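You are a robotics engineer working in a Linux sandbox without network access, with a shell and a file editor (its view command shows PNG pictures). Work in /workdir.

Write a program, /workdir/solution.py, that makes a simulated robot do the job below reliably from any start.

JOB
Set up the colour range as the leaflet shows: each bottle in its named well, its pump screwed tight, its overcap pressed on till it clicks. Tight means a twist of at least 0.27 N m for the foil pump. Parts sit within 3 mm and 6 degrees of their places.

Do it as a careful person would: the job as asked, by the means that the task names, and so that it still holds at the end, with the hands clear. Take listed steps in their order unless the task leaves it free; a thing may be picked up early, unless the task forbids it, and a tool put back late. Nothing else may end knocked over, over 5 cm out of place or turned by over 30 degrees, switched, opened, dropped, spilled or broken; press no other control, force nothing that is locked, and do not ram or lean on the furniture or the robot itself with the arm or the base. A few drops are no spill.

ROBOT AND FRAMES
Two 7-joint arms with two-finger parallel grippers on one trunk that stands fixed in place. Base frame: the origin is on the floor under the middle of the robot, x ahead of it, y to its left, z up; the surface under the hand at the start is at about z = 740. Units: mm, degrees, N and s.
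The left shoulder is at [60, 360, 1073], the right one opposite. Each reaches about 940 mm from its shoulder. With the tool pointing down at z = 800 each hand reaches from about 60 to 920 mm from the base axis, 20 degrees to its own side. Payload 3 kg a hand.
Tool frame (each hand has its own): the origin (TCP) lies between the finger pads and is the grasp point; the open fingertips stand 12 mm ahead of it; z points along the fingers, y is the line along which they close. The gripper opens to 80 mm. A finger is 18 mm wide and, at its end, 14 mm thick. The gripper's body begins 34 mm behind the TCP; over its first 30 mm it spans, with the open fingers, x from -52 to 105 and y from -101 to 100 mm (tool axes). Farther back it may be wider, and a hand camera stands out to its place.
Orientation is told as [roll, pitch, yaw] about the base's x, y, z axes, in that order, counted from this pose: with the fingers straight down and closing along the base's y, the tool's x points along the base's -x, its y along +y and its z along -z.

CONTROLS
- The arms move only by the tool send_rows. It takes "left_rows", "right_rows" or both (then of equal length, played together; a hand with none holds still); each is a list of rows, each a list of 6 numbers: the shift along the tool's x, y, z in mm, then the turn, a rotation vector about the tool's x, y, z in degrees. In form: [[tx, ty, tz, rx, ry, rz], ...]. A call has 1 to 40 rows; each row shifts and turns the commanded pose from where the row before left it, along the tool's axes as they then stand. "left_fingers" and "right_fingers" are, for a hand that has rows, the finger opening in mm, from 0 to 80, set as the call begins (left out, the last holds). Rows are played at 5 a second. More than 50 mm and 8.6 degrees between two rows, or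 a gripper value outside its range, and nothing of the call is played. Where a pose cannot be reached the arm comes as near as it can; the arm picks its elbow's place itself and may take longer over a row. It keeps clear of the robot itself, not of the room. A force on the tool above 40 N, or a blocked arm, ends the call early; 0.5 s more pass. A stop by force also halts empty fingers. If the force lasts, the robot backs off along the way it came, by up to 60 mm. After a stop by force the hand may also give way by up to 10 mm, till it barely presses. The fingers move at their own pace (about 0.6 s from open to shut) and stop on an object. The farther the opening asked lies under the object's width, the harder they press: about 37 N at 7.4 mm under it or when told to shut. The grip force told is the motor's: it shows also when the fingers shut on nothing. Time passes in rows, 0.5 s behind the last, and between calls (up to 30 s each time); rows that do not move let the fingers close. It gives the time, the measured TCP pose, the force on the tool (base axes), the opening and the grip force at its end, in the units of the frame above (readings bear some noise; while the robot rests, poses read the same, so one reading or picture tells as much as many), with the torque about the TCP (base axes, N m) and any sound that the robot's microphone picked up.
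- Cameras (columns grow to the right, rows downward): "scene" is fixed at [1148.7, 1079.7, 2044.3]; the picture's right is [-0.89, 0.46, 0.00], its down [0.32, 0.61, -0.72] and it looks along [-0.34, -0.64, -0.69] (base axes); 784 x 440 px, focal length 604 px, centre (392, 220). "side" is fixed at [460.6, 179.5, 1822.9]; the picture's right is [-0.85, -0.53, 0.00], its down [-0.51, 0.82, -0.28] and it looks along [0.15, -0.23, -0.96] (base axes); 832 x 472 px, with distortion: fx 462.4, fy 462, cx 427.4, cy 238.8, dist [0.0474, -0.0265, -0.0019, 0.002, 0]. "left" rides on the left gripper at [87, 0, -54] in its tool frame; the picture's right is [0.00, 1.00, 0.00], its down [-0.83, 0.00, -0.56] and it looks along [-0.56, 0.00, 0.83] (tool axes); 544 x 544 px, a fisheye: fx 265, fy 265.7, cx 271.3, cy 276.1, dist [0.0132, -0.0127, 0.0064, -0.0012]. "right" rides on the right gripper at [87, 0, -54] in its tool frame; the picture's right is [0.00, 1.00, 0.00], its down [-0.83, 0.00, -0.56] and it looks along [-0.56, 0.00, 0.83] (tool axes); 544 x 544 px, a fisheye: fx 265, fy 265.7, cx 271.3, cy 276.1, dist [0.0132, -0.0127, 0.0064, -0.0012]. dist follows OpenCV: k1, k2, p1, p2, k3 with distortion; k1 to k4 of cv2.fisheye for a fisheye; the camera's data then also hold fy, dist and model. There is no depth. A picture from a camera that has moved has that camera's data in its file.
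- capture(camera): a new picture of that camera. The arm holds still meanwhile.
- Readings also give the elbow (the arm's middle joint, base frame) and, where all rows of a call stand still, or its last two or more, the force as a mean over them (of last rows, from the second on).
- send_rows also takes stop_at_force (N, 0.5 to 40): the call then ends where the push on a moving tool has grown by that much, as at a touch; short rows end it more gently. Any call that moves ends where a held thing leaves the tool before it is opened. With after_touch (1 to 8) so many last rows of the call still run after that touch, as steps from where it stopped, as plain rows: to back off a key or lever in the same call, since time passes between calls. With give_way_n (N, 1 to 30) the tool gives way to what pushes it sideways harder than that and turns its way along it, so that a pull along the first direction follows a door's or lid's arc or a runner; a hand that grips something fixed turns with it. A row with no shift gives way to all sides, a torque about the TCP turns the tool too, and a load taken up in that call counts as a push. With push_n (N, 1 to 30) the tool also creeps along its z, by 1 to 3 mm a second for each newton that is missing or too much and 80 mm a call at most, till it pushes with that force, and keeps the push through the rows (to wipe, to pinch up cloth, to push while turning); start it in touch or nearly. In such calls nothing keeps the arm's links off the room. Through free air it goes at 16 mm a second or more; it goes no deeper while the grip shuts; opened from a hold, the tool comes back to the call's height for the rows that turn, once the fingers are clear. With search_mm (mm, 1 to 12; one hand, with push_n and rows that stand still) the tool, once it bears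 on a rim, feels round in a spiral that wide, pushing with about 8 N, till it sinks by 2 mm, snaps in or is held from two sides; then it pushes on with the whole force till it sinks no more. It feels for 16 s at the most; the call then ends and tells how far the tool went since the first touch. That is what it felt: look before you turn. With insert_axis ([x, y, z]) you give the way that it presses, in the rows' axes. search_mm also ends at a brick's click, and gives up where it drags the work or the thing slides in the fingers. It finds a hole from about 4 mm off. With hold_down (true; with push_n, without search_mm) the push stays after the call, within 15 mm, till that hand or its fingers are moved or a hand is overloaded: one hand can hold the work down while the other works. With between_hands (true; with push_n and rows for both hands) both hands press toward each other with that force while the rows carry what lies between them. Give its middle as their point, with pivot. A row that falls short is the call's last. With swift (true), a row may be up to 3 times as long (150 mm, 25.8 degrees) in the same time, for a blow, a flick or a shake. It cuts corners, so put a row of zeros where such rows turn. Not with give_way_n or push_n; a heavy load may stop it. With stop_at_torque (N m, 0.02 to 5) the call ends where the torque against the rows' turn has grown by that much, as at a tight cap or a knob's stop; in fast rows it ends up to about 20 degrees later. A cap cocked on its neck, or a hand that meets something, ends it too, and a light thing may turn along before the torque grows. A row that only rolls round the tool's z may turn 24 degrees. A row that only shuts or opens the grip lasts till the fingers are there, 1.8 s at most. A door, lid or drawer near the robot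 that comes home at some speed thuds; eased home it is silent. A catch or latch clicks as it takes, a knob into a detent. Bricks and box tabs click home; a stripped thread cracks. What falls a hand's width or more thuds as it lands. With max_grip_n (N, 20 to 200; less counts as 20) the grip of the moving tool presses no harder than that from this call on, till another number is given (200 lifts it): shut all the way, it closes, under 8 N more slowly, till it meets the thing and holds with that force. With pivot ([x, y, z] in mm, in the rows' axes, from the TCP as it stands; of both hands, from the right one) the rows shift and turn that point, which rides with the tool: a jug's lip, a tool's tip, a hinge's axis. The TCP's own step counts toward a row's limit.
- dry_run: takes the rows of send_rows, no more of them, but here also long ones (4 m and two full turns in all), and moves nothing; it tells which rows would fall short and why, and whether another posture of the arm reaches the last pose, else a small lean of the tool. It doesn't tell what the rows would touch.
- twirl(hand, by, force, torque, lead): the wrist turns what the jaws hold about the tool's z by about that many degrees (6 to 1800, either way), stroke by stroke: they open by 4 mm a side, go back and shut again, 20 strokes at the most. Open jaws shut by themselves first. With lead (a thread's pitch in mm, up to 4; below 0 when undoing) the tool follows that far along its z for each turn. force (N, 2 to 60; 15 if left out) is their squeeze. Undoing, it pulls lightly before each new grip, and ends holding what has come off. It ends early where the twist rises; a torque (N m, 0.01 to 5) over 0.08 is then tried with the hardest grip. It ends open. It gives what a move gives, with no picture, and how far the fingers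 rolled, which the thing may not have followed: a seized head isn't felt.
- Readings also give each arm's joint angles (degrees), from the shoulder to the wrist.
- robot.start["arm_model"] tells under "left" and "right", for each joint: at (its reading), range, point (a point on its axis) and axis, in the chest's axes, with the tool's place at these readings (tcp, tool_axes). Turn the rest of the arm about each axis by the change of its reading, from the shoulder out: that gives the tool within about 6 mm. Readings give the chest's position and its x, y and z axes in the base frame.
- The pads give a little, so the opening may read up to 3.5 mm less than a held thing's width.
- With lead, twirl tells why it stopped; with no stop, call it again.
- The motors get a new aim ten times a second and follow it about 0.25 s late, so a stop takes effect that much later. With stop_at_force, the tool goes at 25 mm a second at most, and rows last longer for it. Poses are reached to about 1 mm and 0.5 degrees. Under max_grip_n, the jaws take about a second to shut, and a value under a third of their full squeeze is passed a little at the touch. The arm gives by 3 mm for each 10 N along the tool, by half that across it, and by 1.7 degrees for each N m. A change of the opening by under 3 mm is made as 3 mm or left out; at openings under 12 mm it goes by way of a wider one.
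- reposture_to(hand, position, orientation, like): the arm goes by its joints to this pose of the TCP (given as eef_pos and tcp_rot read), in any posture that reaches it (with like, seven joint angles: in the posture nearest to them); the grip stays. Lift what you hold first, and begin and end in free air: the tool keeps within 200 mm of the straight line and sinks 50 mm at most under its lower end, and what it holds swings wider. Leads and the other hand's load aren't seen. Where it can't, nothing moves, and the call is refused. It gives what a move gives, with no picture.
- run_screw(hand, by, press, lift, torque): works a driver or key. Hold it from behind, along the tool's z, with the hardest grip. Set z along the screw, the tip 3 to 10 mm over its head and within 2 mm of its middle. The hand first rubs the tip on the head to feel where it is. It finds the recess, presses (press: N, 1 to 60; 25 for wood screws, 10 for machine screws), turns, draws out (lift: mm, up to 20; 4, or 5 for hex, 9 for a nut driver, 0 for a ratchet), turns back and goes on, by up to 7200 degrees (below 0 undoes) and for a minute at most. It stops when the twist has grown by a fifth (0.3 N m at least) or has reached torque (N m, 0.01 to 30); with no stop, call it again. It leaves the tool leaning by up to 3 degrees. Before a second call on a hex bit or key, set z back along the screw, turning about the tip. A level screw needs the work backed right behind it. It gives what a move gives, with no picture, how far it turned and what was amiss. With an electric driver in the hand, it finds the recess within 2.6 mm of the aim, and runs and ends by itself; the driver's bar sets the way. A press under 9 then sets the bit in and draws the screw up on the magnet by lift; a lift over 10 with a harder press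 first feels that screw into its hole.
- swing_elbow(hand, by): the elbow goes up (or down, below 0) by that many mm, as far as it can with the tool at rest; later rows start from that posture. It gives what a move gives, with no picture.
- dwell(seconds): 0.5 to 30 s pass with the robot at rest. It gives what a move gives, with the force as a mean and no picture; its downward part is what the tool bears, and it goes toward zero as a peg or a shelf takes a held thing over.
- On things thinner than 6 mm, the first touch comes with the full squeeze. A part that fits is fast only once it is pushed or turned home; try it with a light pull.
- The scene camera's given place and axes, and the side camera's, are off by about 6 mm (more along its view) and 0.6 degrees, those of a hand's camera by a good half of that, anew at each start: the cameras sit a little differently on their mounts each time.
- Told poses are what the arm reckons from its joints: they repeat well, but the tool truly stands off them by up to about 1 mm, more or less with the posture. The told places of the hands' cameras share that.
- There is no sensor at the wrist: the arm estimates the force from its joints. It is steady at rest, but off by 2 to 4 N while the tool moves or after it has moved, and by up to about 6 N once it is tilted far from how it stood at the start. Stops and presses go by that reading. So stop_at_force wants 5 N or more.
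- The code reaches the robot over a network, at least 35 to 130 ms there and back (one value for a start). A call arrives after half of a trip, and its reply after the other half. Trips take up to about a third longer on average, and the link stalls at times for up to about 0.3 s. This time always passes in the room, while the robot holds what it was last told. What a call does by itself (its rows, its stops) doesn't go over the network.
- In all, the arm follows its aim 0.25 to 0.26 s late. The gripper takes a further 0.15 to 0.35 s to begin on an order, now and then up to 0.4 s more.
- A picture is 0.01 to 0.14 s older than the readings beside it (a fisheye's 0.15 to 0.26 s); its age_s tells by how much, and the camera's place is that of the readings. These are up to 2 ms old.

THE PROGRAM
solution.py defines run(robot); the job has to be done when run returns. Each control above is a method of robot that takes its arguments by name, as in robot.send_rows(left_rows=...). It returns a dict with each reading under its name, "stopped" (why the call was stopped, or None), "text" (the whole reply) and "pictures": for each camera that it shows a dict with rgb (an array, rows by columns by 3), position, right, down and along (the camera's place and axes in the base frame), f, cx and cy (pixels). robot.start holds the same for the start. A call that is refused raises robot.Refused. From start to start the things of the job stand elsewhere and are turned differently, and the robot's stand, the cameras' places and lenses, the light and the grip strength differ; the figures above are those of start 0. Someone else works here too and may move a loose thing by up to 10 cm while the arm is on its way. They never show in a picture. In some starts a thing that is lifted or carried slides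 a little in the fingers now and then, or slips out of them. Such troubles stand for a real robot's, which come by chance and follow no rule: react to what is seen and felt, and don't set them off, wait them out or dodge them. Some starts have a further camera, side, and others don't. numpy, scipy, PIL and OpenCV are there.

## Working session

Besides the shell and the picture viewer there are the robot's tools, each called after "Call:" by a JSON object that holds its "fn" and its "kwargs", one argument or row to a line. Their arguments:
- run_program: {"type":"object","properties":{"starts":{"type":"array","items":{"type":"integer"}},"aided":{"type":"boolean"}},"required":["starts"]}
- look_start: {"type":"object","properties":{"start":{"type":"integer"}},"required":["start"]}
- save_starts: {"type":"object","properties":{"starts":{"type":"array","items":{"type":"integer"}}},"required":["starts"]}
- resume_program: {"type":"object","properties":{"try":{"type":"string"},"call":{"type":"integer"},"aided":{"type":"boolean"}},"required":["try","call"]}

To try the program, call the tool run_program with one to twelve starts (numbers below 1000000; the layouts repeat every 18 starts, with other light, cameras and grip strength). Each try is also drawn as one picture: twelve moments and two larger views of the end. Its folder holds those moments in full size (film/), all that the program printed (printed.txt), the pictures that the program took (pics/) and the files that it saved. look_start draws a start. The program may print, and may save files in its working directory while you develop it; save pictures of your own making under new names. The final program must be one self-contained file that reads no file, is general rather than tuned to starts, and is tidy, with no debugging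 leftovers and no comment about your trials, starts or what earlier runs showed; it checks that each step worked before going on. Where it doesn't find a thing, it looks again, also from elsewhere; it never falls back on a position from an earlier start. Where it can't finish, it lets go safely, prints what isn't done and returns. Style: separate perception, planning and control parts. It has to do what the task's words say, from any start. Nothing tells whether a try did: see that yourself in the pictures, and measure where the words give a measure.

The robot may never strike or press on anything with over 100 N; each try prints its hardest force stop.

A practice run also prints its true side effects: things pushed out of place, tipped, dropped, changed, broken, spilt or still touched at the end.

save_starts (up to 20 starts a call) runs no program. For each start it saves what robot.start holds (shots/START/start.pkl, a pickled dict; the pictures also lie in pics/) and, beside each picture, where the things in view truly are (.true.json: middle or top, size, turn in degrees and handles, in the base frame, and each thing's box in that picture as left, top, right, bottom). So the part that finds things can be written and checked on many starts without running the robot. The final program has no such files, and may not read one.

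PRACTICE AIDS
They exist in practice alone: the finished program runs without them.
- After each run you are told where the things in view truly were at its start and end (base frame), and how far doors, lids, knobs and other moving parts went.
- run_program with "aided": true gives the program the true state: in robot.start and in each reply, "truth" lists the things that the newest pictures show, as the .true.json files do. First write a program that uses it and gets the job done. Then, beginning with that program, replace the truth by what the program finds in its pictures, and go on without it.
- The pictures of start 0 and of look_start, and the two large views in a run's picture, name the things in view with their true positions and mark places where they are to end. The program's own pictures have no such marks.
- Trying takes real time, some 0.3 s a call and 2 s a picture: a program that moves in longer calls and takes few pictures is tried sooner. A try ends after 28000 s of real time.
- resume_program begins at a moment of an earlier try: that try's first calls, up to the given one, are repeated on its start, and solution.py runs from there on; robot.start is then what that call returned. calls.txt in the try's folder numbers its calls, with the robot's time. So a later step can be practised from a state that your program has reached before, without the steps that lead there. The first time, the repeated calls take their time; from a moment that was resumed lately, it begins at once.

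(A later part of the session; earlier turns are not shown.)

```bash
cd /workdir && wc -l src/*.py && cat src/a_model.py
```

```text
   331 src/a_model.py
   187 src/b1_view.py
   142 src/b2_parts.py
   150 src/b2b_contour.py
    24 src/b3_leaflet.py
    60 src/b4_looks.py
   261 src/c1_plan.py
   162 src/c2_grips.py
   211 src/d_control.py
    64 src/e1_crew.py
   172 src/e2_eyes.py
   195 src/e3_skills.py
   160 src/e4_job.py
  2119 total
"""Sets up the colour range: bottles into their wells, pumps screwed tight, overcaps clicked on.

The file has five parts: the model of the things, perception, planning, control and the job.
Lengths are in mm, angles in degrees unless a name says otherwise, forces in N.
"""
import copy
import itertools
import math
from collections import Counter
from dataclasses import dataclass, field, replace
from typing import NamedTuple

import cv2
import numpy as np
from scipy import ndimage
from scipy.optimize import least_squares, linear_sum_assignment
from scipy.spatial.transform import Rotation, Slerp

# ======================================================================================
# Model: geometry, and the shapes of the things and of the hand
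# ======================================================================================

UP = np.array([0.0, 0.0, 1.0])
SIDES = ("left", "right")


class Trouble(Exception):
    """A step went wrong in a way that a fresh look and another try may mend."""


class Gone(Trouble):
    """A part is not where it should be."""

    def __init__(self, part):
        super().__init__(f"the {part} is not where it was")
        self.part = part


class Stuck(Exception):
    """There is no way to go on with this step."""


def unit(v):
    v = np.asarray(v, float)
    return v / (np.linalg.norm(v, axis=-1, keepdims=True) + 1e-12)


def dot(a, b):
    return (a * b).sum(-1)


def heading(angle):
    """Level unit vector(s) at that angle from the x axis."""
    a = np.radians(angle)
    return np.stack([np.cos(a), np.sin(a), np.zeros_like(a)], -1)


def bearing(v):
    return np.degrees(np.arctan2(v[..., 1], v[..., 0]))


def angle_between(a, b):
    return np.degrees(np.arccos(np.clip(dot(unit(a), unit(b)), -1, 1)))


def turn(axis, angle):
    """Rotation matrix (or matrices) about an axis."""
    return Rotation.from_rotvec(np.radians(angle)[..., None] * unit(axis)).as_matrix()


def frame(z, x):
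    """Axes with that z, and with x as near to the given one as can be."""
    z = unit(z)
    x = unit(x - z * dot(x, z)[..., None])
    z = np.broadcast_to(z, x.shape)
    return np.stack([x, np.cross(z, x), z], -1)


def across(axis):
    """Some unit vector at a right angle to the axis: the most upward one, if it lies."""
    axis = np.asarray(axis, float)
    other = np.where(np.abs(axis[..., 2:]) < 0.9, UP, [1.0, 0.0, 0.0])
    return unit(other - axis * dot(other, axis)[..., None])


def grid(*axes):
    """All combinations of the given values, one to a row."""
    return np.stack(np.meshgrid(*axes, indexing="ij"), -1).reshape(-1, len(axes)).astype(float)


class Pose(NamedTuple):
    """A place and axes; both may have a leading dimension, for many poses at once."""
    p: np.ndarray
    R: np.ndarray

    def at(self, index):
        return Pose(self.p[index], self.R[index])

    def shifted(self, by):
        return Pose(self.p + by, self.R)

    def raised(self, by):
        return self.shifted(np.asarray(by, float)[..., None] * UP)

    def outer(self, points):
        """From this frame into the base frame."""
        points = np.asarray(points, float)
        origin = self.p[:, None] if self.p.ndim == 2 and points.ndim == 2 else self.p
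        return points @ np.swapaxes(self.R, -1, -2) + origin

    def inner(self, points):
        """From the base frame into this one."""
        return (points - self.p) @ self.R


class Shape(NamedTuple):
    """A turned part, as sections (from, to, radius at from, radius at to) along its axis."""
    name: str
    sections: tuple

    @property
    def bottom(self):
        return self.sections[0][0]

    @property
    def top(self):
        return self.sections[-1][1]

    @property
    def radius(self):
        return max(max(section[2:]) for section in self.sections)


BOTTLE = Shape("bottle", ((0, 95, 18.7, 18.7), (95, 106, 18.7, 11), (106, 125, 11.2, 11.2)))
PUMP = Shape("pump", ((-102, 0, 2, 2), (0, 21, 13.5, 13.5), (21, 30, 10, 10), (30, 44, 8, 8)))
CAP = Shape("overcap", ((0, 28, 11.5, 11.5),))
SHAPES = (BOTTLE, PUMP, CAP)

# The station's frame has its origin on the plinth's top, in the middle well; y runs along the wells.
WELL_NAMES = ("black", "white", "blue", "amber", "clear")
WELLS = np.array([[0.0, 64.0 * (2 - i), 0.0] for i in range(5)])
WELL_RADIUS, WELL_FLOOR, WELL_PLAY = 19.6, -17.0, 2.5
RACK_SLOTS = np.array([[-117.3, -196.5 - 50 * i, 90.0] for i in range(5)])
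PLINTH_HEIGHT = 775.0


class Box(NamedTuple):
    x0: float
    x1: float
    y0: float
    y1: float
    top: float

    @property
    def corners(self):
        return np.array([[self.x0, self.y0, self.top], [self.x1, self.y0, self.top],
                         [self.x1, self.y1, self.top], [self.x0, self.y1, self.top]])

    def holds(self, points, margin=0.0):
        x, y = points[..., 0], points[..., 1]
        return (x > self.x0 - margin) & (x < self.x1 + margin) & (y > self.y0 - margin) & (y < self.y1 + margin)


TABLE = Box(-225, 568, -652, 650, -35)
MAT = Box(-214, 105, -440, 440, -25)
PLINTH = Box(-50, 34.7, -165.7, 165.7, 0)
RACK = Box(-141, -94, -424, -168, 90)
RACK_FOOT = Box(-149, -86, -424, -168, -20)
WALLS = (Box(-900, 900, -900, -655, 900), Box(570, 900, -900, 900, 900))
LEAFLET_WIDTH, LEAFLET_HEIGHT, LEAFLET_LEAN, LEAFLET_LEDGE = 421.0, 301.0, 30.0, 5.5

# Heights of one part's foot over that of the part that bears it.
PUMP_SEATED, PUMP_TIGHT = 113.5, 109.0
CAP_RESTING, CAP_CLICKED = 21.0, 20.0
THREAD_LEAD, THREAD_TURN = 3.0, 540.0

# The hand, in the tool's frame.
CAMERA_AT = np.array([87.0, 0.0, -54.0])
CAMERA_DIP = 56.0
FINGER_AHEAD, FINGER_HALF = 11.5, 9.0
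HAND_BLOCKS = (((-19, 19), (-102, 102), (-48, -34)), ((-31, 31), (-102, 102), (-115, -48)),
               ((-53, -28), (-20, 20), (-85, -44)), ((75, 110), (-14, 14), (-85, -50)),
               ((28, 80), (-14, 14), (-105, -80)), ((-50, 88), (-62, 62), (-150, -115)),
               ((-44, 44), (-44, 44), (-180, -150)))


def finger_blocks(opening):
    """Each finger as a slim tip and two thicker stretches behind it."""
    half = opening / 2
    steps = ((FINGER_HALF, 15, (-2, FINGER_AHEAD)), (10, 20, (-12, -2)), (10.5, 26, (-34, -12)))
    return tuple(((-x, x), tuple(sorted((side * half, side * (half + thick)))), z)
                 for side in (1, -1) for x, thick, z in steps)


@dataclass(eq=False)
class Part:
    """A bottle, pump or overcap: where its foot is, and which way its axis points from there."""
    shape: Shape
    foot: np.ndarray
    axis: np.ndarray = field(default_factory=UP.copy)
    colour: str = ""
    tints: np.ndarray = None    # of a bottle: how unlike each colour it looks
    oriented: bool = False      # of an overcap: whether its foot is known to be the open end

    def __str__(self):
        return f"{self.colour} {self.shape.name}".strip()

    def point(self, along):
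        return self.foot + np.asarray(along, float)[..., None] * self.axis

    @property
    def middle(self):
        return self.point(self.shape.top / 2)

    @property
    def lying(self):
        return abs(self.axis[2]) < 0.7

    def rings(self, along, radius, count=12):
        """Points on circles round the axis: one circle for each place along it."""
        axes = frame(self.axis, across(self.axis))
        circle = heading(np.arange(count) * 360 / count) @ axes.T
        return self.point(along)[:, None] + np.asarray(radius, float)[:, None, None] * circle

    def hulls(self):
        """The corners of each section."""
        return [self.rings([a, b], [ra, rb]).reshape(-1, 3) for a, b, ra, rb in self.shape.sections]

    def distance(self, points):
        """How far the points are from the part's axis, as seen from above."""
        start, span = self.point(self.shape.bottom)[:2], (self.shape.top - self.shape.bottom) * self.axis[:2]
        share = np.clip((points[..., :2] - start) @ span / (span @ span + 1e-9), 0, 1)
        return np.linalg.norm(points[..., :2] - start - share[..., None] * span, axis=-1)

    def overlaps(self, other):
        core = self.point(np.linspace(5, self.shape.top - 5, 6))
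        return other.distance(core).min() < 0.7 * (self.shape.radius + other.shape.radius)

    def seen_from(self, pose):
        return replace(self, foot=pose.inner(self.foot), axis=self.axis @ pose.R)

    def carried_by(self, pose):
        return replace(self, foot=pose.outer(self.foot), axis=pose.R @ self.axis)

    def move_to(self, other):
        self.foot, self.axis = other.foot, other.axis

    def turn_round(self):
        self.foot, self.axis = self.point(self.shape.top), -self.axis


@dataclass(eq=False)
class Well:
    """One well of the plinth, and how far its work has come."""
    name: str
    floor: np.ndarray
    parts: list = field(default_factory=list)
    turned: float = 0.0     # how far its pump has been screwed down
    tight: bool = False
    clicked: bool = False

    def has(self, shape):
        return any(part.shape is shape for part in self.parts)

    @property
    def due(self):
        """The shape that is to be worked on next, or None."""
        return BOTTLE if not self.parts else PUMP if not self.tight else CAP if not self.clicked else None

    def seat(self, shape):
        """Where the next part, of that shape, comes to rest."""
        if shape is BOTTLE:
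            return Part(BOTTLE, self.floor)
        return Part(shape, self.parts[-1].point(PUMP_SEATED if shape is PUMP else CAP_RESTING))

    def finished(self):
        """The three parts as they are to end."""
        heights = (0, PUMP_TIGHT, PUMP_TIGHT + CAP_CLICKED)
        return [Part(shape, self.floor + height * UP) for shape, height in zip(SHAPES, heights)]


class World:
    """What is known of the table: the station, the leaflet, the loose parts and the wells."""

    def __init__(self, station):
        self.station = station
        self.leaflet = None
        self.loose, self.carried = [], []
        self.wells = [Well(name, station.outer(at + WELL_FLOOR * UP)) for name, at in zip(WELL_NAMES, WELLS)]

    @property
    def parts(self):
        return self.loose + [part for well in self.wells for part in well.parts]

    def all_loose(self, shape):
        return [part for part in self.loose if part.shape is shape]

    def missing(self, shape):
        return len(self.wells) - sum(part.shape is shape for part in self.parts + self.carried)

    def free_slots(self):
        """The holes of the rack in which no pump is known to hang."""
        return [slot for slot in self.station.outer(RACK_SLOTS)
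                if all(np.linalg.norm(pump.foot - slot) > 20 for pump in self.all_loose(PUMP))]

    def ground(self, points):
        """The height of the table, mat or plinth under each point."""
        local = self.station.inner(points)
        top = np.where(PLINTH.holds(local), PLINTH.top, np.where(MAT.holds(local), MAT.top, TABLE.top))
        return self.station.p[2] + top

    def under_leaflet(self, points):
        stand = Box(0, 200, -LEAFLET_WIDTH / 2, LEAFLET_WIDTH / 2, 0)
        return np.zeros(len(points), bool) if self.leaflet is None else stand.holds(self.leaflet.inner(points))

    def leaflet_hulls(self):
        """The leaflet on its stand, as steps; till it is found, all the room that it may take."""
        if self.leaflet is None:
            return [self.station.outer(Box(110 + 0.55 * up, 570, -450, 380, TABLE.top + up + 27).corners)
                    for up in range(0, 270, 27)]
        slope = math.tan(math.radians(LEAFLET_LEAN))
        top = LEAFLET_HEIGHT * math.cos(math.radians(LEAFLET_LEAN)) + 2
        half = LEAFLET_WIDTH / 2 + 3
        return [self.leaflet.outer(Box(slope * up - 4, 200, -half, half, up + top / 20).corners)
                for up in np.arange(20) * top / 20]

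    def fixed_hulls(self):
        boxes = [PLINTH, RACK, RACK_FOOT, *WALLS]
        if self.missing(BOTTLE):
            boxes.append(TABLE._replace(top=MAT.top + BOTTLE.top))
        return [self.station.outer(box.corners) for box in boxes] + self.leaflet_hulls()
```

```bash
cd /workdir && cat src/e3_skills.py
```

```text
class Skills:
    """What one hand does with one part, each step checked by sight or by feel."""
    STANDOFF = 30.0
    # How far above its seat each part first meets what it goes into or onto.
    ENTRY = {BOTTLE: -WELL_FLOOR, PUMP: BOTTLE.top - PUMP_SEATED - PUMP.bottom, CAP: PUMP.top - CAP_RESTING}
    # Where else to try, in mm from the aim, when a part catches there.
    OFFSETS = np.vstack([np.zeros(3), 2.5 * heading(np.arange(0.0, 360, 90)), 5.0 * heading(np.arange(45.0, 405, 60))])
    SCREW_PUSH, CAP_PUSH = 32.0, 32.0
    THREAD_LEAD, THREAD_TURN, TIGHT_TWIST = 3.0, 540.0, 0.3

    def __init__(self, arms, eyes):
        self.arms, self.eyes = arms, eyes

    @property
    def world(self):
        return self.arms.world

    def pick(self, transfer):
        """Takes the part in the planned grip, after a look from above and another from close by."""
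        part, grip, fit = transfer.part, transfer.grip, FITS[transfer.part.shape]
        hand = self.arms.go_above(transfer.pick, fit.opening)
        self.eyes.confirm(part, [self.eyes.view(hand)])
        hand.move(aligned(transfer.pick.pose, grip.held, part).raised(self.STANDOFF))
        self.eyes.confirm(part, [self.eyes.view(hand)], 3.0)
        pose = aligned(transfer.pick.pose, grip.held, part)
        hand.move(pose.raised(self.STANDOFF - 4))
        if hand.sink(pose.p) > 2:
            raise Trouble(f"the fingers met something on their way to the {part}")
        hand.shut(*fit.squeezes)
        if not -3.5 < hand.width - grip.width < 2:
            raise Trouble(f"the fingers did not close well on the {part}")
        held = part.seen_from(hand.pose)
        if abs(grip.held.axis[1]) < 0.5:
            held.foot, held.axis = held.foot * [1, 0, 1], unit(held.axis * [1, 0, 1])
        self.world.loose.remove(part)
        self.world.carried.append(held)
        hand.load = held
        hand.move(hand.aim.raised(20 - part.shape.bottom * (not part.lying)))
        return hand

    def bring_over(self, hand, goal, height, well=None):
        """Carries the load to that height over its goal, with a look at how it sits in the fingers. Tells the views."""
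        relief = self.arms.relief(without=well.parts[1:] if well else [])
        stop = Handling(self.arms.planner, self.world).put(hand.side, hand.load, goal, relief, hand.joints)
        if stop is None:
            raise Trouble(f"the {hand.side} hand cannot put the {hand.load} down as it holds it")
        self.arms.go_above(stop)
        views = [self.eyes.view(hand)]
        self.eyes.check_grip(hand, views)
        hand.move(aligned(stop.pose, hand.load, goal).raised(height))
        return views + [self.eyes.view(hand)]

    def put_down(self, hand, goal):
        """Sets the load down at a free spot."""
        self.bring_over(hand, goal, 15 - goal.shape.bottom * (not goal.lying))
        if hand.sink(aligned(hand.aim, hand.load, goal).p - 4 * UP) > 16:
            raise Trouble(f"something is in the way of the {hand.load}")
        part = self.release(hand)
        part.move_to(goal)
        self.world.loose.append(part)
        self.leave(hand)

    def release(self, hand):
        """Opens the fingers; tells where the part then is."""
        part = hand.load.carried_by(hand.pose)
        hand.open(FITS[part.shape].opening)
        self.world.carried.clear()
        return part

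    def leave(self, hand):
        hand.move(hand.aim.raised(45))

    def lower(self, hand, seat, offset=0.0):
        """Lowers the load toward its seat till it touches; tells how far above the seat it stays."""
        return hand.sink(aligned(hand.aim, hand.load, seat).p + offset - 3 * UP) - 3

    def insert(self, hand, well):
        """Brings the load down into its seat at the well. It is still held afterwards."""
        shape = hand.load.shape
        short = self.ENTRY[shape] + 9
        views = self.bring_over(hand, well.seat(shape), short + 3, well)
        if well.parts:
            self.check_well(well, views)
        for offset in self.OFFSETS:
            hand.move(aligned(hand.aim, hand.load, well.seat(shape)).shifted(offset).raised(short))
            short = self.lower(hand, well.seat(shape), offset)
            if short < self.ENTRY[shape] - 6:
                return None if shape is BOTTLE else self.work_in(hand, well, short)
            short += 3
            hand.shift(3 * UP)
        raise Trouble(f"the {hand.load} does not find its way in at the {well.name} well")

    def work_in(self, hand, well, short):
        """Works a pump or an overcap over the close-fitting rim that it rests on."""
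        shape = hand.load.shape
        for radius in (2.2, 3.2, 2.6, 3.6, 2.2, 3.2, 4.0, None):
            if short < 4:
                return
            if radius is None:
                raise Trouble(f"the {hand.load} does not go home at the {well.name} well")
            pivot = hand.load.carried_by(hand.aim).foot
            swing = self.arms.planner.swing(hand.side, hand.aim, hand.joints, pivot, self.arms.relief(well.parts), hand.width)
            if hand.rub(pivot, swing, radius) < 1.5:
                hand.shift(3 * UP)
                self.eyes.measure(well, [self.eyes.view(hand)])
                hand.move(aligned(hand.aim, hand.load, well.seat(shape)).raised(short + 2))
            short = self.lower(hand, well.seat(shape))

    def check_well(self, well, views):
        """Measures what stands in a well. If its top part is not there, that counts as missing."""
        if not self.eyes.measure(well, views):
            well.tight &= len(well.parts) > 2
            raise Gone(well.parts.pop())

    def let_stand(self, hand, well):
        """Lets go of a part that sits in its seat, and looks whether it stays there."""
        seat, part = well.seat(hand.load.shape), self.release(hand)
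        part.move_to(seat)
        well.parts.append(part)
        self.leave(hand)
        self.check_well(well, [self.eyes.view(hand)])

    def upright_stop(self, well, height, opening):
        """Where the hand that can best do so stands upright at that height over a well."""
        relief, place = self.arms.relief(well.parts[1:]), well.parts[-1].foot * [1, 1, 0] + height * UP
        stops = [self.arms.planner.upright(hand.side, place, relief, opening, hand.joints) for hand in self.arms.hands.values()]
        stop = min(filter(None, stops), key=lambda stop: stop.cost + 2.5 * (stop.side != self.arms.active), default=None)
        if stop is None:
            raise Trouble(f"no hand can stand upright over the {well.name} well")
        return stop

    def screw(self, well):
        """Screws the pump down stroke by stroke. The push keeps the bottle from turning till the pump is tight."""
        pump, fit = well.parts[1], FITS[PUMP]
        along = side_grip(PUMP, 0).held.foot[2]
        stop = self.arms.planner.wound_back(self.upright_stop(well, pump.foot[2] + along, fit.opening))
        hand = self.arms.go_above(stop, fit.opening)
        self.check_well(well, [self.eyes.view(hand)])
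        hand.move(Pose(pump.point(along + 20), stop.pose.R))
        stroke = math.degrees(hand.joints[6] - self.arms.planner.chains[hand.side].low[6]) - 5
        for count in range(8):
            if abs(hand.sink(pump.point(along))) > 2:
                raise Trouble(f"the fingers met something at the {well.name} well")
            hand.shut(*fit.squeezes)
            if not -3.5 < hand.width - fit.width < 2:
                raise Trouble(f"the fingers did not close well on the pump at the {well.name} well")
            self.twist(hand, well, stroke, trying=(count + 0.2) * stroke > self.THREAD_TURN)
            hand.open(fit.opening)
            pump.foot[2] = max(pump.foot[2] - self.THREAD_LEAD * stroke / 360, well.floor[2] + PUMP_TIGHT)
            if well.tight:
                pump.foot[2] = well.floor[2] + PUMP_TIGHT
                self.leave(hand)
                return self.check_well(well, [self.eyes.view(hand)])
            hand.roll(-stroke, 20)
            hand.move(Pose(pump.point(along + 2), stop.pose.R))
        raise Trouble(f"the pump at the {well.name} well does not come tight")

    def twist(self, hand, well, stroke, trying):
        """One stroke with the gripped pump. If it is to be tried, it counts as tight where the twist rises far enough."""
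        push, lowest = hand.push + self.SCREW_PUSH, hand.pose.p[2] - 8
        if trying:
            hand.bear_down(well.floor, push, lowest)
            well.tight = "torque" in (hand.roll(40, 5, stop_at_torque=self.TIGHT_TWIST) or "")
            stroke = 80 if well.tight else stroke - 40
        for _ in range(2):
            hand.bear_down(well.floor, push, lowest)
            hand.roll(stroke / 2, 8 if well.tight else 15, self.THREAD_LEAD * (not trying))
        hand.ease()
        hand.move(Pose(well.floor * [1, 1, 0] + (hand.pose.p[2] + 0.5) * UP, frame(-UP, hand.aim.R[:, 0])), Hand.GENTLE)
        for part in well.parts:
            part.foot[:2] = well.floor[:2]

    def press(self, well):
        """Presses the overcap with the shut fingers till it clicks."""
        cap = well.parts[-1]
        stop = self.upright_stop(well, cap.foot[2] + CAP.top + FINGER_AHEAD, 0.0)
        hand = self.arms.go_above(stop, 0.0)
        hand.move(stop.pose.raised(10))
        idle, snaps = hand.push, self.arms.link.snaps
        short = hand.sink(stop.pose.p - 3 * UP)
        if short < 1.2:
            raise Gone(well.parts.pop())
        if short > 7:
            raise Trouble(f"the overcap at the {well.name} well stands too high")
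        for share in (0.5, 0.75, 1.0):
            if self.arms.link.snaps == snaps:
                hand.bear_down(cap.foot, idle + share * self.CAP_PUSH, stop.pose.p[2] - 6)
        hand.ease()
        well.clicked = self.arms.link.snaps > snaps
        self.leave(hand)
        if not well.clicked:
            raise Trouble(f"the overcap at the {well.name} well did not click")
        cap.foot[2] = well.parts[1].foot[2] + CAP_CLICKED
```

```bash
cd /workdir && cat src/e2_eyes.py src/e4_job.py
```

```text
class Eyes:
    """Takes views with the hands' cameras, and keeps the world up to date with them."""
    # Viewpoints: a target in the station's frame, then the camera's azimuth, elevation and distance from it.
    PLINTH_VIEWS = (((0, 0, 0), 180, 62, 330), ((0, 30, 0), 110, 55, 290), ((0, 10, 0), 180, 85, 250),
                    ((0, 20, 0), 240, 58, 280), ((0, 40, 0), 160, 40, 350))
    NEAR_VIEWS = (((200, 60, 60), 170, 40, 400), ((-110, 160, -15), 180, 70, 290))
    FAR_VIEWS = (((-110, 400, -15), 180, 70, 290), ((-40, 340, -15), 100, 52, 340), ((30, 500, -15), 180, 70, 290),
                 ((130, 380, -15), 180, 68, 300), ((70, 180, -15), 180, 72, 290), ((-50, 290, -15), 250, 55, 320))
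    RACK_VIEWS = (((-117, 300, 100), 180, 55, 220), ((-110, 60, -15), 180, 75, 290))
    USUAL_AREA, WHOLE_AREA = Box(-225, 330, -200, 640, 0), Box(-225, 400, -640, 640, 0)
    # The certainty from which on a part counts as found, standing and lying.
    SURE = {BOTTLE: (0.14, 0.21), PUMP: (0.14, 0.2), CAP: (0.2, 0.15)}
    STILL_THERE, SLID = 0.10, 0.09

    def __init__(self, arms):
        self.arms = arms
        self.mounts = {side: np.zeros(6) for side in SIDES}
        self.white = None
        self.tours_left = 10

    @property
    def world(self):
        return self.arms.world

    def view(self, hand):
        view = View(hand.picture(), hand.pose, hand.width, hand.load)
        view.pose = view.mounted(self.mounts[hand.side])
        return view

    def fit(self, part, views, reach):
        """The part where the views show it, with an eye to what hides it; and its certainty."""
        standing_pump = part.shape is PUMP and not part.lying
        floor = part.foot[2] if standing_pump else self.world.ground(part.middle)
        return refit(part, views, reach, self.world.parts, floor - 1)

    def look(self, wish, sides=SIDES, subject=None):
        """A view from about the wished place, by the hand that can best take it; None if none can."""
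        arms = self.arms
        relief, blinds = arms.relief(), arms.relief(without=[subject])
        stops = [arms.planner.viewpoint(hand.side, relief, blinds, wish, hand.joints, hand.load, hand.width)
                 for hand in map(arms.hands.get, sides)]
        stop = min(filter(None, stops), key=lambda stop: stop.cost + 4 * (stop.side != arms.active), default=None)
        if stop is None:
            return None
        hand = arms.go_above(stop)
        if np.linalg.norm(hand.pose.p - stop.pose.p) > 5:
            hand.move(stop.pose, Hand.CAREFUL + 3)
        return self.view(hand)

    def looks(self, wishes, sides=SIDES, subject=None):
        return list(filter(None, (self.look(wish, sides, subject) for wish in wishes)))

    def tour(self, side, spots, swing=0.0):
        """Views by one hand; the right one takes them mirrored."""
        station, sign = self.world.station, 1 if side == "left" else -1
        return self.looks([Wish(station.outer(np.array(target) * [1, sign, 1]),
                                bearing(station.R[:, 0]) + sign * (azimuth + swing), elevation, distance)
                           for target, azimuth, elevation, distance in spots], [side])

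    def find_station(self):
        """Finds the station roughly, in the first pictures or else in new ones from over the table."""
        arms = self.arms
        views = [View(picture, arms.hands[name].pose if name in SIDES else None)
                 for name, picture in arms.link.robot.start["pictures"].items()]
        station = locate_station(views)
        for hand, _ in itertools.product(arms.hands.values(), range(3)):
            if station is None:
                hand.move(Pose(hand.aim.p + 15 * UP, hand.aim.R @ turn([0, 1, 0], 12.0)))
                views.append(self.view(hand))
                station = locate_station(views)
        if station is None:
            raise Stuck("the plinth with the wells is not to be seen")
        arms.world = World(station)

    def get_bearings(self):
        """Surveys the table; if that fails, again from other sides."""
        self.find_station()
        for swing in (0, 20, -20):
            try:
                return self.survey(swing)
            except Trouble as trouble:
                print(f"{trouble}; looking anew")
        raise Stuck("the table cannot be made out")

    def survey(self, swing):
        """Measures the station and the cameras' mounts, and finds the leaflet and the parts."""
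        near = {"right": self.tour("right", self.PLINTH_VIEWS, swing)}
        wide = {"right": self.tour("right", self.RACK_VIEWS, swing)}
        near["left"] = self.tour("left", self.PLINTH_VIEWS, swing)
        wide["left"] = self.tour("left", self.NEAR_VIEWS + self.FAR_VIEWS, swing)
        station, self.mounts, misfits = calibrate(self.world.station, near)
        if np.median(misfits) > 0.8:
            raise Trouble("the plinth's edges do not fit the pictures")
        for side in SIDES:
            for view in near[side] + wide[side]:
                view.pose = view.mounted(self.mounts[side])
        views = near["right"] + wide["right"] + near["left"] + wide["left"]
        self.arms.world = world = World(station)
        world.leaflet = locate_leaflet(station, near["right"][::2] + near["left"][::2] + wide["left"][::5])
        self.white = white_point(world, views)
        for shape in SHAPES:
            self.note(shape, views, self.USUAL_AREA)

    def note(self, shape, views, area):
        """Adds to the world as many of the missing parts of that shape as the views surely show."""
        world = self.world
        for lying in (shape is CAP, shape is not CAP):
            if not world.missing(shape):
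                break
            if shape is PUMP and not lying:
                found = sorted((self.fit(Part(PUMP, slot), views, 3.0) for slot in world.free_slots()), key=lambda fit: -fit[1])
            else:
                found = find_parts(world, shape, lying, views, area, world.missing(shape))
            for part, certainty in found:
                if certainty > self.SURE[shape][lying] and world.missing(shape):
                    part.oriented = shape is not CAP or not lying
                    part.tints = tint_misfit(part, views, self.white) if shape is BOTTLE else None
                    world.loose.append(part)
        name_bottles(world)

    def search(self, shape, near=None):
        """Looks for the missing parts of a shape: round the place where one went missing, then everywhere."""
        station = self.world.station
        if near is not None and self.world.missing(shape):
            x, y, _ = np.clip(station.inner(near), [-170, -600, 0], [120, 600, 0])
            views = self.looks(Wish(station.outer([x, y, MAT.top] + 45 * heading(azimuth)), azimuth, 68, 300)
                               for azimuth in (90.0, 160.0, 200.0, 270.0))
            self.note(shape, views, Box(x - 170, x + 170, y - 170, y + 170, 0))
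        views = []
        for swing in (0, 35):
            for side in SIDES:
                if self.world.missing(shape) and self.tours_left:
                    self.tours_left -= 1
                    views += self.tour(side, self.PLINTH_VIEWS[1:4] + self.RACK_VIEWS + self.FAR_VIEWS, swing)
                    self.note(shape, views, self.WHOLE_AREA)

    def confirm(self, part, views, reach=6.0):
        """Corrects a loose part's place by the views. If it is not there, it counts as missing."""
        fitted, quality = self.fit(part, views, reach)
        if quality < self.STILL_THERE:
            self.world.loose.remove(part)
            raise Gone(part)
        part.move_to(fitted)

    def measure(self, well, views):
        """Corrects the place of what stands in a well, and tells whether its top part is to be seen there."""
        shift, certainty = refit_stack(well, views, self.world.parts, self.world.station.p[2] - 1)
        for part in well.parts:
            part.foot = part.foot + shift
        return certainty > self.STILL_THERE or (len(well.parts) == 1 and well.name == "clear")

    def check_grip(self, hand, views):
        """Corrects where the load sits in the fingers, if the views plainly show that it slid."""
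        held, gain = refit_held(hand.load, views)
        if gain > self.SLID:
            hand.load.move_to(held)

    def orient(self, cap):
        """Looks at a lying overcap from both ends, till it is plain which one is open."""
        views = []
        for swing, elevation in ((0, 70), (22, 66), (-22, 74), (8, 62)):
            views += self.looks((Wish(cap.middle, bearing(cap.axis) + end + swing, elevation, 165) for end in (0, 180)),
                                subject=cap)
            self.confirm(cap, views)
            vote = foot_is_open(cap, views)
            if abs(vote) > 0.32 / len(views):
                break
        if vote < 0:
            cap.turn_round()
        cap.oriented = True


class Job:
    """The order of the work, and what to do when a step goes wrong."""
    TRIES = 5
    EASY, BLOCKED = 12.0, 9.0   # costs: of a transfer that needs no better one, and of a grip that is too cramped

    def __init__(self, robot):
        self.arms = Arms(robot)
        self.eyes = Eyes(self.arms)
        self.skills = Skills(self.arms, self.eyes)
        self.last_seen = {}

    @property
    def world(self):
        return self.arms.world

    @property
    def handling(self):
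        return Handling(self.arms.planner, self.world)

    def work(self):
        """All bottles first, then all pumps, then all overcaps. Where a step fails, the other wells go first."""
        self.eyes.get_bearings()
        steps = {BOTTLE: self.stand_bottle, PUMP: self.fit_pump, CAP: self.fit_cap}
        tries = Counter()
        while due := [well for well in self.world.wells if well.due and tries[well, well.due] < self.TRIES]:
            well = min(due, key=lambda well: (SHAPES.index(well.due), tries[well, well.due]))
            tries[well, well.due] += 1
            try:
                self.free_hand()
                steps[well.due](well)
            except Trouble as trouble:
                print(f"{trouble}; trying anew")
                if isinstance(trouble, Gone):
                    self.last_seen[trouble.part.shape] = trouble.part.middle

    def free_hand(self):
        """After a step that broke off: the hand lets go of what it only grips, and sets down what it carries."""
        hand = self.arms.hands[self.arms.active]
        if hand.load is not None and not hand.squeezing:
            self.last_seen[hand.load.shape] = self.skills.release(hand).middle
        hand.ease()
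        if hand.load is not None:
            self.arms.rise(hand)
            self.skills.put_down(hand, self.handling.refuge(hand.side, hand.load, hand.pose, hand.joints, self.arms.relief()))
        elif hand.squeezing:
            hand.open(hand.width + 12)

    def loose(self, shape):
        """The loose parts of a shape, after a search for those that are missing."""
        self.eyes.search(shape, self.last_seen.pop(shape, None))
        return self.world.all_loose(shape)

    def final_relief(self, without=None):
        """The table as it will be when the last overcap is fetched."""
        finished = [part for well in self.world.wells for part in well.finished()]
        return Relief(self.world, finished + [cap for cap in self.world.all_loose(CAP) if cap is not without])

    def lay_aside(self, part, goal, shun=()):
        """Moves a part to a free spot from which it can be brought to the goal. Tells whether there was a way."""
        now = self.arms.relief(without=[part])
        later = self.final_relief(part) if part.shape is CAP else now
        transfer = self.handling.detour(part, goal, now, later, self.goal_relief(goal), shun)
        if transfer:
            self.skills.put_down(self.skills.pick(transfer), transfer.goal)
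        return transfer is not None

    def goal_relief(self, goal):
        return self.arms.relief(without=[part for part in self.world.parts
                                         if part.shape is not BOTTLE and part.distance(goal.foot) < 8])

    def fetch(self, choose, well, shape):
        """Picks up one of the parts that `choose` gives, in a grip in which it can be put into its seat at the well."""
        goal = well.seat(shape)
        for spare in (2, 1, 0):
            parts = choose()
            if not parts:
                raise Trouble(f"no {shape.name} is found for the {well.name} well")
            reliefs = {part: self.arms.relief(without=[part]) for part in parts}
            best = cheapest(self.handling.transfer(part, [goal], reliefs[part], self.goal_relief(goal)) for part in parts)
            if best and (best.cost < self.EASY or spare < 2):
                return self.skills.pick(best)
            part = min(parts, key=lambda part: self.handling.pick_cost(part, reliefs[part]))
            if not spare or not self.lay_aside(part, goal):
                break
        raise Trouble(f"no {shape.name} can be brought to the {well.name} well")

    def rescue_caps(self, well):
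        """Moves those overcaps that could no longer be reached once this well and the others are filled."""
        for cap in self.loose(CAP):
            if cap.distance(well.floor) < 200 and \
                    self.handling.pick_cost(cap, self.final_relief(cap)) > self.BLOCKED:
                if not cap.oriented:
                    self.eyes.orient(cap)
                goal = self.world.wells[2].finished()[2]
                while not self.lay_aside(cap, goal):
                    bottle = min(self.world.all_loose(BOTTLE), key=lambda bottle: bottle.distance(cap.middle), default=None)
                    if bottle is None or bottle.distance(cap.middle) > 140 or \
                            not self.lay_aside(bottle, self.world.wells[WELL_NAMES.index(bottle.colour)].seat(BOTTLE), [cap]):
                        break

    def stand_bottle(self, well):
        self.loose(BOTTLE)
        self.rescue_caps(well)
        hand = self.fetch(lambda: [bottle for bottle in self.loose(BOTTLE) if bottle.colour == well.name], well, BOTTLE)
        self.skills.insert(hand, well)
        self.skills.let_stand(hand, well)

    def next_pumps(self):
        """A pump that lies about, before those that hang nearest to the plinth."""
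        return sorted(self.loose(PUMP), key=lambda pump: (not pump.lying, pump.distance(self.world.station.p)))[:2]

    def fit_pump(self, well):
        if not well.has(PUMP):
            hand = self.fetch(self.next_pumps, well, PUMP)
            self.skills.insert(hand, well)
            self.skills.let_stand(hand, well)
        self.skills.screw(well)

    def oriented_caps(self):
        for cap in self.loose(CAP):
            if not cap.oriented:
                self.eyes.orient(cap)
        return self.world.all_loose(CAP)

    def fit_cap(self, well):
        if not well.has(CAP):
            hand, snaps = self.fetch(self.oriented_caps, well, CAP), self.arms.link.snaps
            self.skills.insert(hand, well)
            self.skills.let_stand(hand, well)
            well.clicked = self.arms.link.snaps > snaps
        if not well.clicked:
            self.skills.press(well)

    def finish(self):
        """Lets go, takes both hands out of the way, and tells what is left undone."""
        if self.world is None:
            print("Not done: nothing was set up.")
            return
        for _ in range(3):
            try:
                self.free_hand()
                for side in SIDES:
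                    self.arms.park(side)
                break
            except Trouble as trouble:
                print(trouble)
        lacks = {BOTTLE: "no bottle", PUMP: "no tight pump", CAP: "no clicked overcap"}
        undone = [f"the {well.name} well has {lacks[well.due]}" for well in self.world.wells if well.due]
        print(f"Not done: {'; '.join(undone)}." if undone else "The colour range is set up.")


def run(robot):
    job = Job(robot)
    try:
        job.work()
    except (Stuck, Trouble) as trouble:
        print(f"Cannot go on: {trouble}")
    job.finish()
```

```bash
cd /workdir && cat src/d_control.py src/e1_crew.py
```

```text
# ======================================================================================
# Control: moving one hand, and feeling with it
# ======================================================================================

class Link:
    """The robot, its latest readings, and the snaps that it has heard."""

    def __init__(self, robot):
        self.robot = robot
        self.readings = robot.start
        self.snaps = 0

    def call(self, control, **arguments):
        try:
            self.readings = getattr(self.robot, control)(**arguments)
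        except self.robot.Refused as refusal:
            raise Trouble(f"{control} was refused: {refusal}") from refusal
        sounds = [line for line in self.readings["text"].splitlines() if line.startswith("heard")]
        self.snaps += any("snap" in line or "click" in line for line in sounds)
        return self.readings


def rows_through(places, turns):
    """One row for each step from pose to pose."""
    back = turns[:-1].inv()
    return np.c_[back.apply(np.diff(places, axis=0)), (back * turns[1:]).as_rotvec(degrees=True)].tolist()


def rows_along(path, step, sweep=7.5):
    """Rows that follow a path evenly, each at most so many mm and degrees long."""
    turns = Rotation.from_matrix(path.R)
    lengths = np.maximum(np.linalg.norm(np.diff(path.p, axis=0), axis=1) / step,
                         np.degrees((turns[:-1].inv() * turns[1:]).magnitude()) / sweep)
    marks = np.r_[0, np.cumsum(lengths + 1e-6)]
    even = np.linspace(0, marks[-1], math.ceil(marks[-1]) + 1)
    places = np.stack([np.interp(even, marks, column) for column in path.p.T], 1)
    return rows_through(places, Slerp(marks, turns)(even))


def line(start, end):
    return Pose(np.array([start.p, end.p]), np.array([start.R, end.R]))


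class Hand:
    """One arm with its gripper. It keeps count of its aim, the pose that the rows build on."""
    DOWNWARD = np.diag([-1.0, 1.0, -1.0])
    STILL = [0.0] * 6
    FAST, BRISK, CAREFUL, GENTLE = 32.0, 22.0, 12.0, 4.0    # mm a row
    TOUCH = 7.0
    STIFFNESS = 1.9     # N for each mm that the aim lies within something

    def __init__(self, link, side):
        self.link, self.side = link, side
        self.load = None    # what it holds, in the tool's frame
        self.aim = self.pose
        self.pressing = False

    def _reading(self, name):
        return self.link.readings[f"{self.side}_{name}"]

    @property
    def pose(self):
        R = Rotation.from_euler("xyz", self._reading("tcp_rot"), degrees=True).as_matrix() @ self.DOWNWARD
        return Pose(np.array(self._reading("eef_pos"), float), R)

    @property
    def joints(self):
        return np.radians(self._reading("joint angles"))

    @property
    def width(self):
        return self._reading("width")

    @property
    def push(self):
        """How hard the tool pushes downward."""
        return self._reading("ft_force")[2]

    @property
    def squeezing(self):
        return self._reading("grip_force") > 6 and self.width > 8

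    def play(self, rows, fingers=None, **options):
        """Plays rows and tells why they were stopped, if they were."""
        if fingers is not None:
            options[f"{self.side}_fingers"] = float(fingers)
        for first in range(0, len(rows), 40):
            some = rows[first:first + 40]
            stopped = self.link.call("send_rows", **{f"{self.side}_rows": some}, **options)["stopped"]
            self._move_aim(some, stopped)
            self.check_hold()
            if stopped:
                return stopped
        return None

    def _move_aim(self, rows, stopped):
        """The aim follows the rows. A stop sets it to the tool's pose, and in free air it drifts toward that."""
        (p, R), pose = self.aim, self.pose
        for row in rows:
            p, R = p + R @ row[:3], R @ Rotation.from_rotvec(row[3:], degrees=True).as_matrix()
        share = 1.0 if stopped else 0.0 if self.pressing else 0.3 if np.linalg.norm(pose.p - p) < 6 else 1.0
        self.aim = Pose(p + share * (pose.p - p), Slerp([0, 1], Rotation.from_matrix([R, pose.R]))(share).as_matrix())

    def check_hold(self):
        if self.load is not None and not self.squeezing:
            raise Trouble(f"the {self.load} slipped out of the {self.side} hand")

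    def rest(self, seconds=0.5):
        self.link.call("dwell", seconds=seconds)
        self.check_hold()

    def picture(self):
        """A picture of the hand's camera, taken at rest."""
        self.rest()
        return self.link.robot.capture(camera=self.side)["pictures"][self.side]

    def follow(self, path, step, fingers=None):
        """Goes along a path through free air."""
        stopped = self.play(rows_along(path, step), fingers)
        if stopped or np.linalg.norm(self.pose.p - path.p[-1]) > 8:
            raise Trouble(f"the {self.side} arm did not get through: {stopped}")

    def move(self, pose, step=CAREFUL, fingers=None):
        self.follow(line(self.aim, pose), step, fingers)

    def can_follow(self, path, last):
        keep = np.unique(np.linspace(0, len(path.p) - 1, 30).round().astype(int))
        rows = rows_through(np.vstack([self.aim.p, path.p[keep], last.p]),
                            Rotation.from_matrix([self.aim.R, *path.R[keep], last.R]))
        return "fall short" not in self.link.robot.dry_run(**{f"{self.side}_rows": rows})["text"]

    def travel(self, path, fingers=None):
        """Straight up to the path's start, and along it."""
        if path.p[0, 2] - self.aim.p[2] > 1:
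            self.move(path.at(0), self.BRISK)
        onward = Pose(np.vstack([self.aim.p, path.p[1:]]), np.vstack([self.aim.R[None], path.R[1:]]))
        self.follow(onward, self.FAST, fingers)

    def reposture(self, pose, q):
        angles = Rotation.from_matrix(pose.R @ self.DOWNWARD).as_euler("xyz", degrees=True)
        self.link.call("reposture_to", hand=self.side, position=pose.p.tolist(), orientation=angles.tolist(),
                       like=np.degrees(q).tolist())
        self.aim = self.pose
        self.check_hold()

    def shift(self, by, step=GENTLE, wait=0, **options):
        """Shifts the aim by a vector of the base frame, whatever the tool meets."""
        return self.play(rows_along(line(self.aim, self.aim.shifted(by)), step) + [self.STILL] * wait, **options)

    def sink(self, point):
        """Goes down to a point, or till it touches; tells how far above the point it stays."""
        self.pressing = True
        for _ in range(5):
            before = self.pose.p[2]
            stopped = self.shift(point - self.aim.p, 5.0, wait=1, stop_at_force=self.TOUCH)
            short = self.pose.p[2] - point[2]
            if not stopped or short < 4.5 or before - self.pose.p[2] < 1:
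                break
        self.ease()
        return short

    def ease(self):
        """Stops pressing."""
        lean = self.pose.p - self.aim.p
        if self.pressing and lean[2] > 1.5:
            self.shift(lean, 6.0)
        self.pressing = False

    def shut(self, *limits):
        """Closes the fingers, with each of the limits to their squeeze in turn."""
        for limit in limits:
            self.play([self.STILL] * 4, fingers=0, max_grip_n=limit)

    def open(self, opening):
        self.load = None
        self.play([self.STILL] * 4, fingers=opening)

    def bear_down(self, spot, push, lowest):
        """Presses downward till the force reads that much, and keeps the tool over the spot meanwhile."""
        self.pressing = True
        for _ in range(7):
            lack, aside = push - self.push, (spot - self.pose.p) * [1, 1, 0]
            if -3 < lack < 1.5 and np.linalg.norm(aside) < 1.8:
                return
            if self.pose.p[2] < lowest or self.pose.p[2] - self.aim.p[2] > 32:
                raise Trouble(f"the {self.side} hand finds nothing firm to press on")
            self.shift(0.8 * aside - np.clip(lack / self.STIFFNESS, -4, 9) * UP, wait=1)

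    def roll(self, angle, step, lead=0.0, **options):
        """Rolls the tool clockwise round its own axis, and advances it by the lead for each turn."""
        count = math.ceil(abs(angle) / step)
        return self.play([[0, 0, lead * angle / count / 360, 0, 0, angle / count]] * count, **options)

    def rub(self, pivot, swing, radius):
        """Presses lightly and spirals outward, swinging to and fro round the pivot so that friction drags nothing along.

        Tells how far the tool sank meanwhile.
        """
        height, (low, high) = self.pose.p[2], swing
        self.pressing = True
        self.shift((height - 3.2 - self.aim.p[2]) * UP)
        upright = angle_between(self.aim.R[:, 2], -UP) < 2
        travelled = np.arange(41) * (18.0 if upright else 8.0) + high - 2 * low
        R = turn(-self.aim.R[:, 2] if upright else UP, low + np.abs(travelled % (2 * (high - low)) - (high - low)))
        out = radius * np.sqrt(np.linspace(0, 1, 41))
        places = pivot + R @ (self.aim.p - pivot) + out[:, None] * heading(out / radius * 950)
        self.play(rows_through(places, Rotation.from_matrix(R @ self.aim.R)))
        self.ease()
        return height - self.pose.p[2]


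# ======================================================================================
# The job: getting about, looking, handling, and the order of the work
# ======================================================================================

class Arms:
    """Both arms: one works while the other keeps out of its way."""

    def __init__(self, robot):
        self.link = Link(robot)
        self.hands = {side: Hand(self.link, side) for side in SIDES}
        self.planner = Planner(robot.start)
        self.world = None
        self.active = None

    def relief(self, without=()):
        return Relief(self.world, [part for part in self.world.parts if part not in without])

    def use(self, side):
        if self.active != side:
            self.park(SIDES[1 - SIDES.index(side)])
            self.active = side
        return self.hands[side]

    def park(self, side):
        stop = self.planner.parking(side)
        if np.linalg.norm(self.hands[side].pose.p - stop.pose.p) > 10 and not self._travel(stop):
            self.rise(self.hands[side], 90)
            self.hands[side].reposture(stop.pose, stop.q)

    def rise(self, hand, more=0.0):
        """Straight up, clear of everything."""
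        lack = more - self.relief().gap(hand.pose.outer(hand_points(hand.width, hand.load)), TRAVEL)
        if lack > 1:
            hand.shift(lack * UP, Hand.BRISK)

    def straighten(self, hand):
        """Brings an elbow that has strayed sideways up again, so that it keeps off the walls."""
        if self.planner.elbow_up(hand.side, hand.pose, hand.joints) is not None:
            self.rise(hand, 40)
            q = self.planner.elbow_up(hand.side, hand.pose, hand.joints)
            if q is not None:
                hand.reposture(hand.pose, q)

    def _travel(self, stop, opening=None):
        hand = self.hands[stop.side]
        self.straighten(hand)
        body = hand_points(max(hand.width, opening or 0), hand.load)
        for path in self.planner.routes(hand.aim, hand.joints, stop, self.relief(), body):
            if hand.can_follow(path, stop.pose):
                hand.travel(path, opening)
                return True
        return False

    def go_above(self, stop, opening=None):
        """Brings a hand over a stop, at a height that is clear of everything; if need be, by way of its parking place."""
        hand = self.use(stop.side)
        if not self._travel(stop, opening):
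            self.park(stop.side)
            hand.reposture(*self.planner.parking(stop.side)[1:3])
            if not self._travel(stop, opening):
                raise Trouble(f"no route for the {stop.side} arm")
        return hand
```

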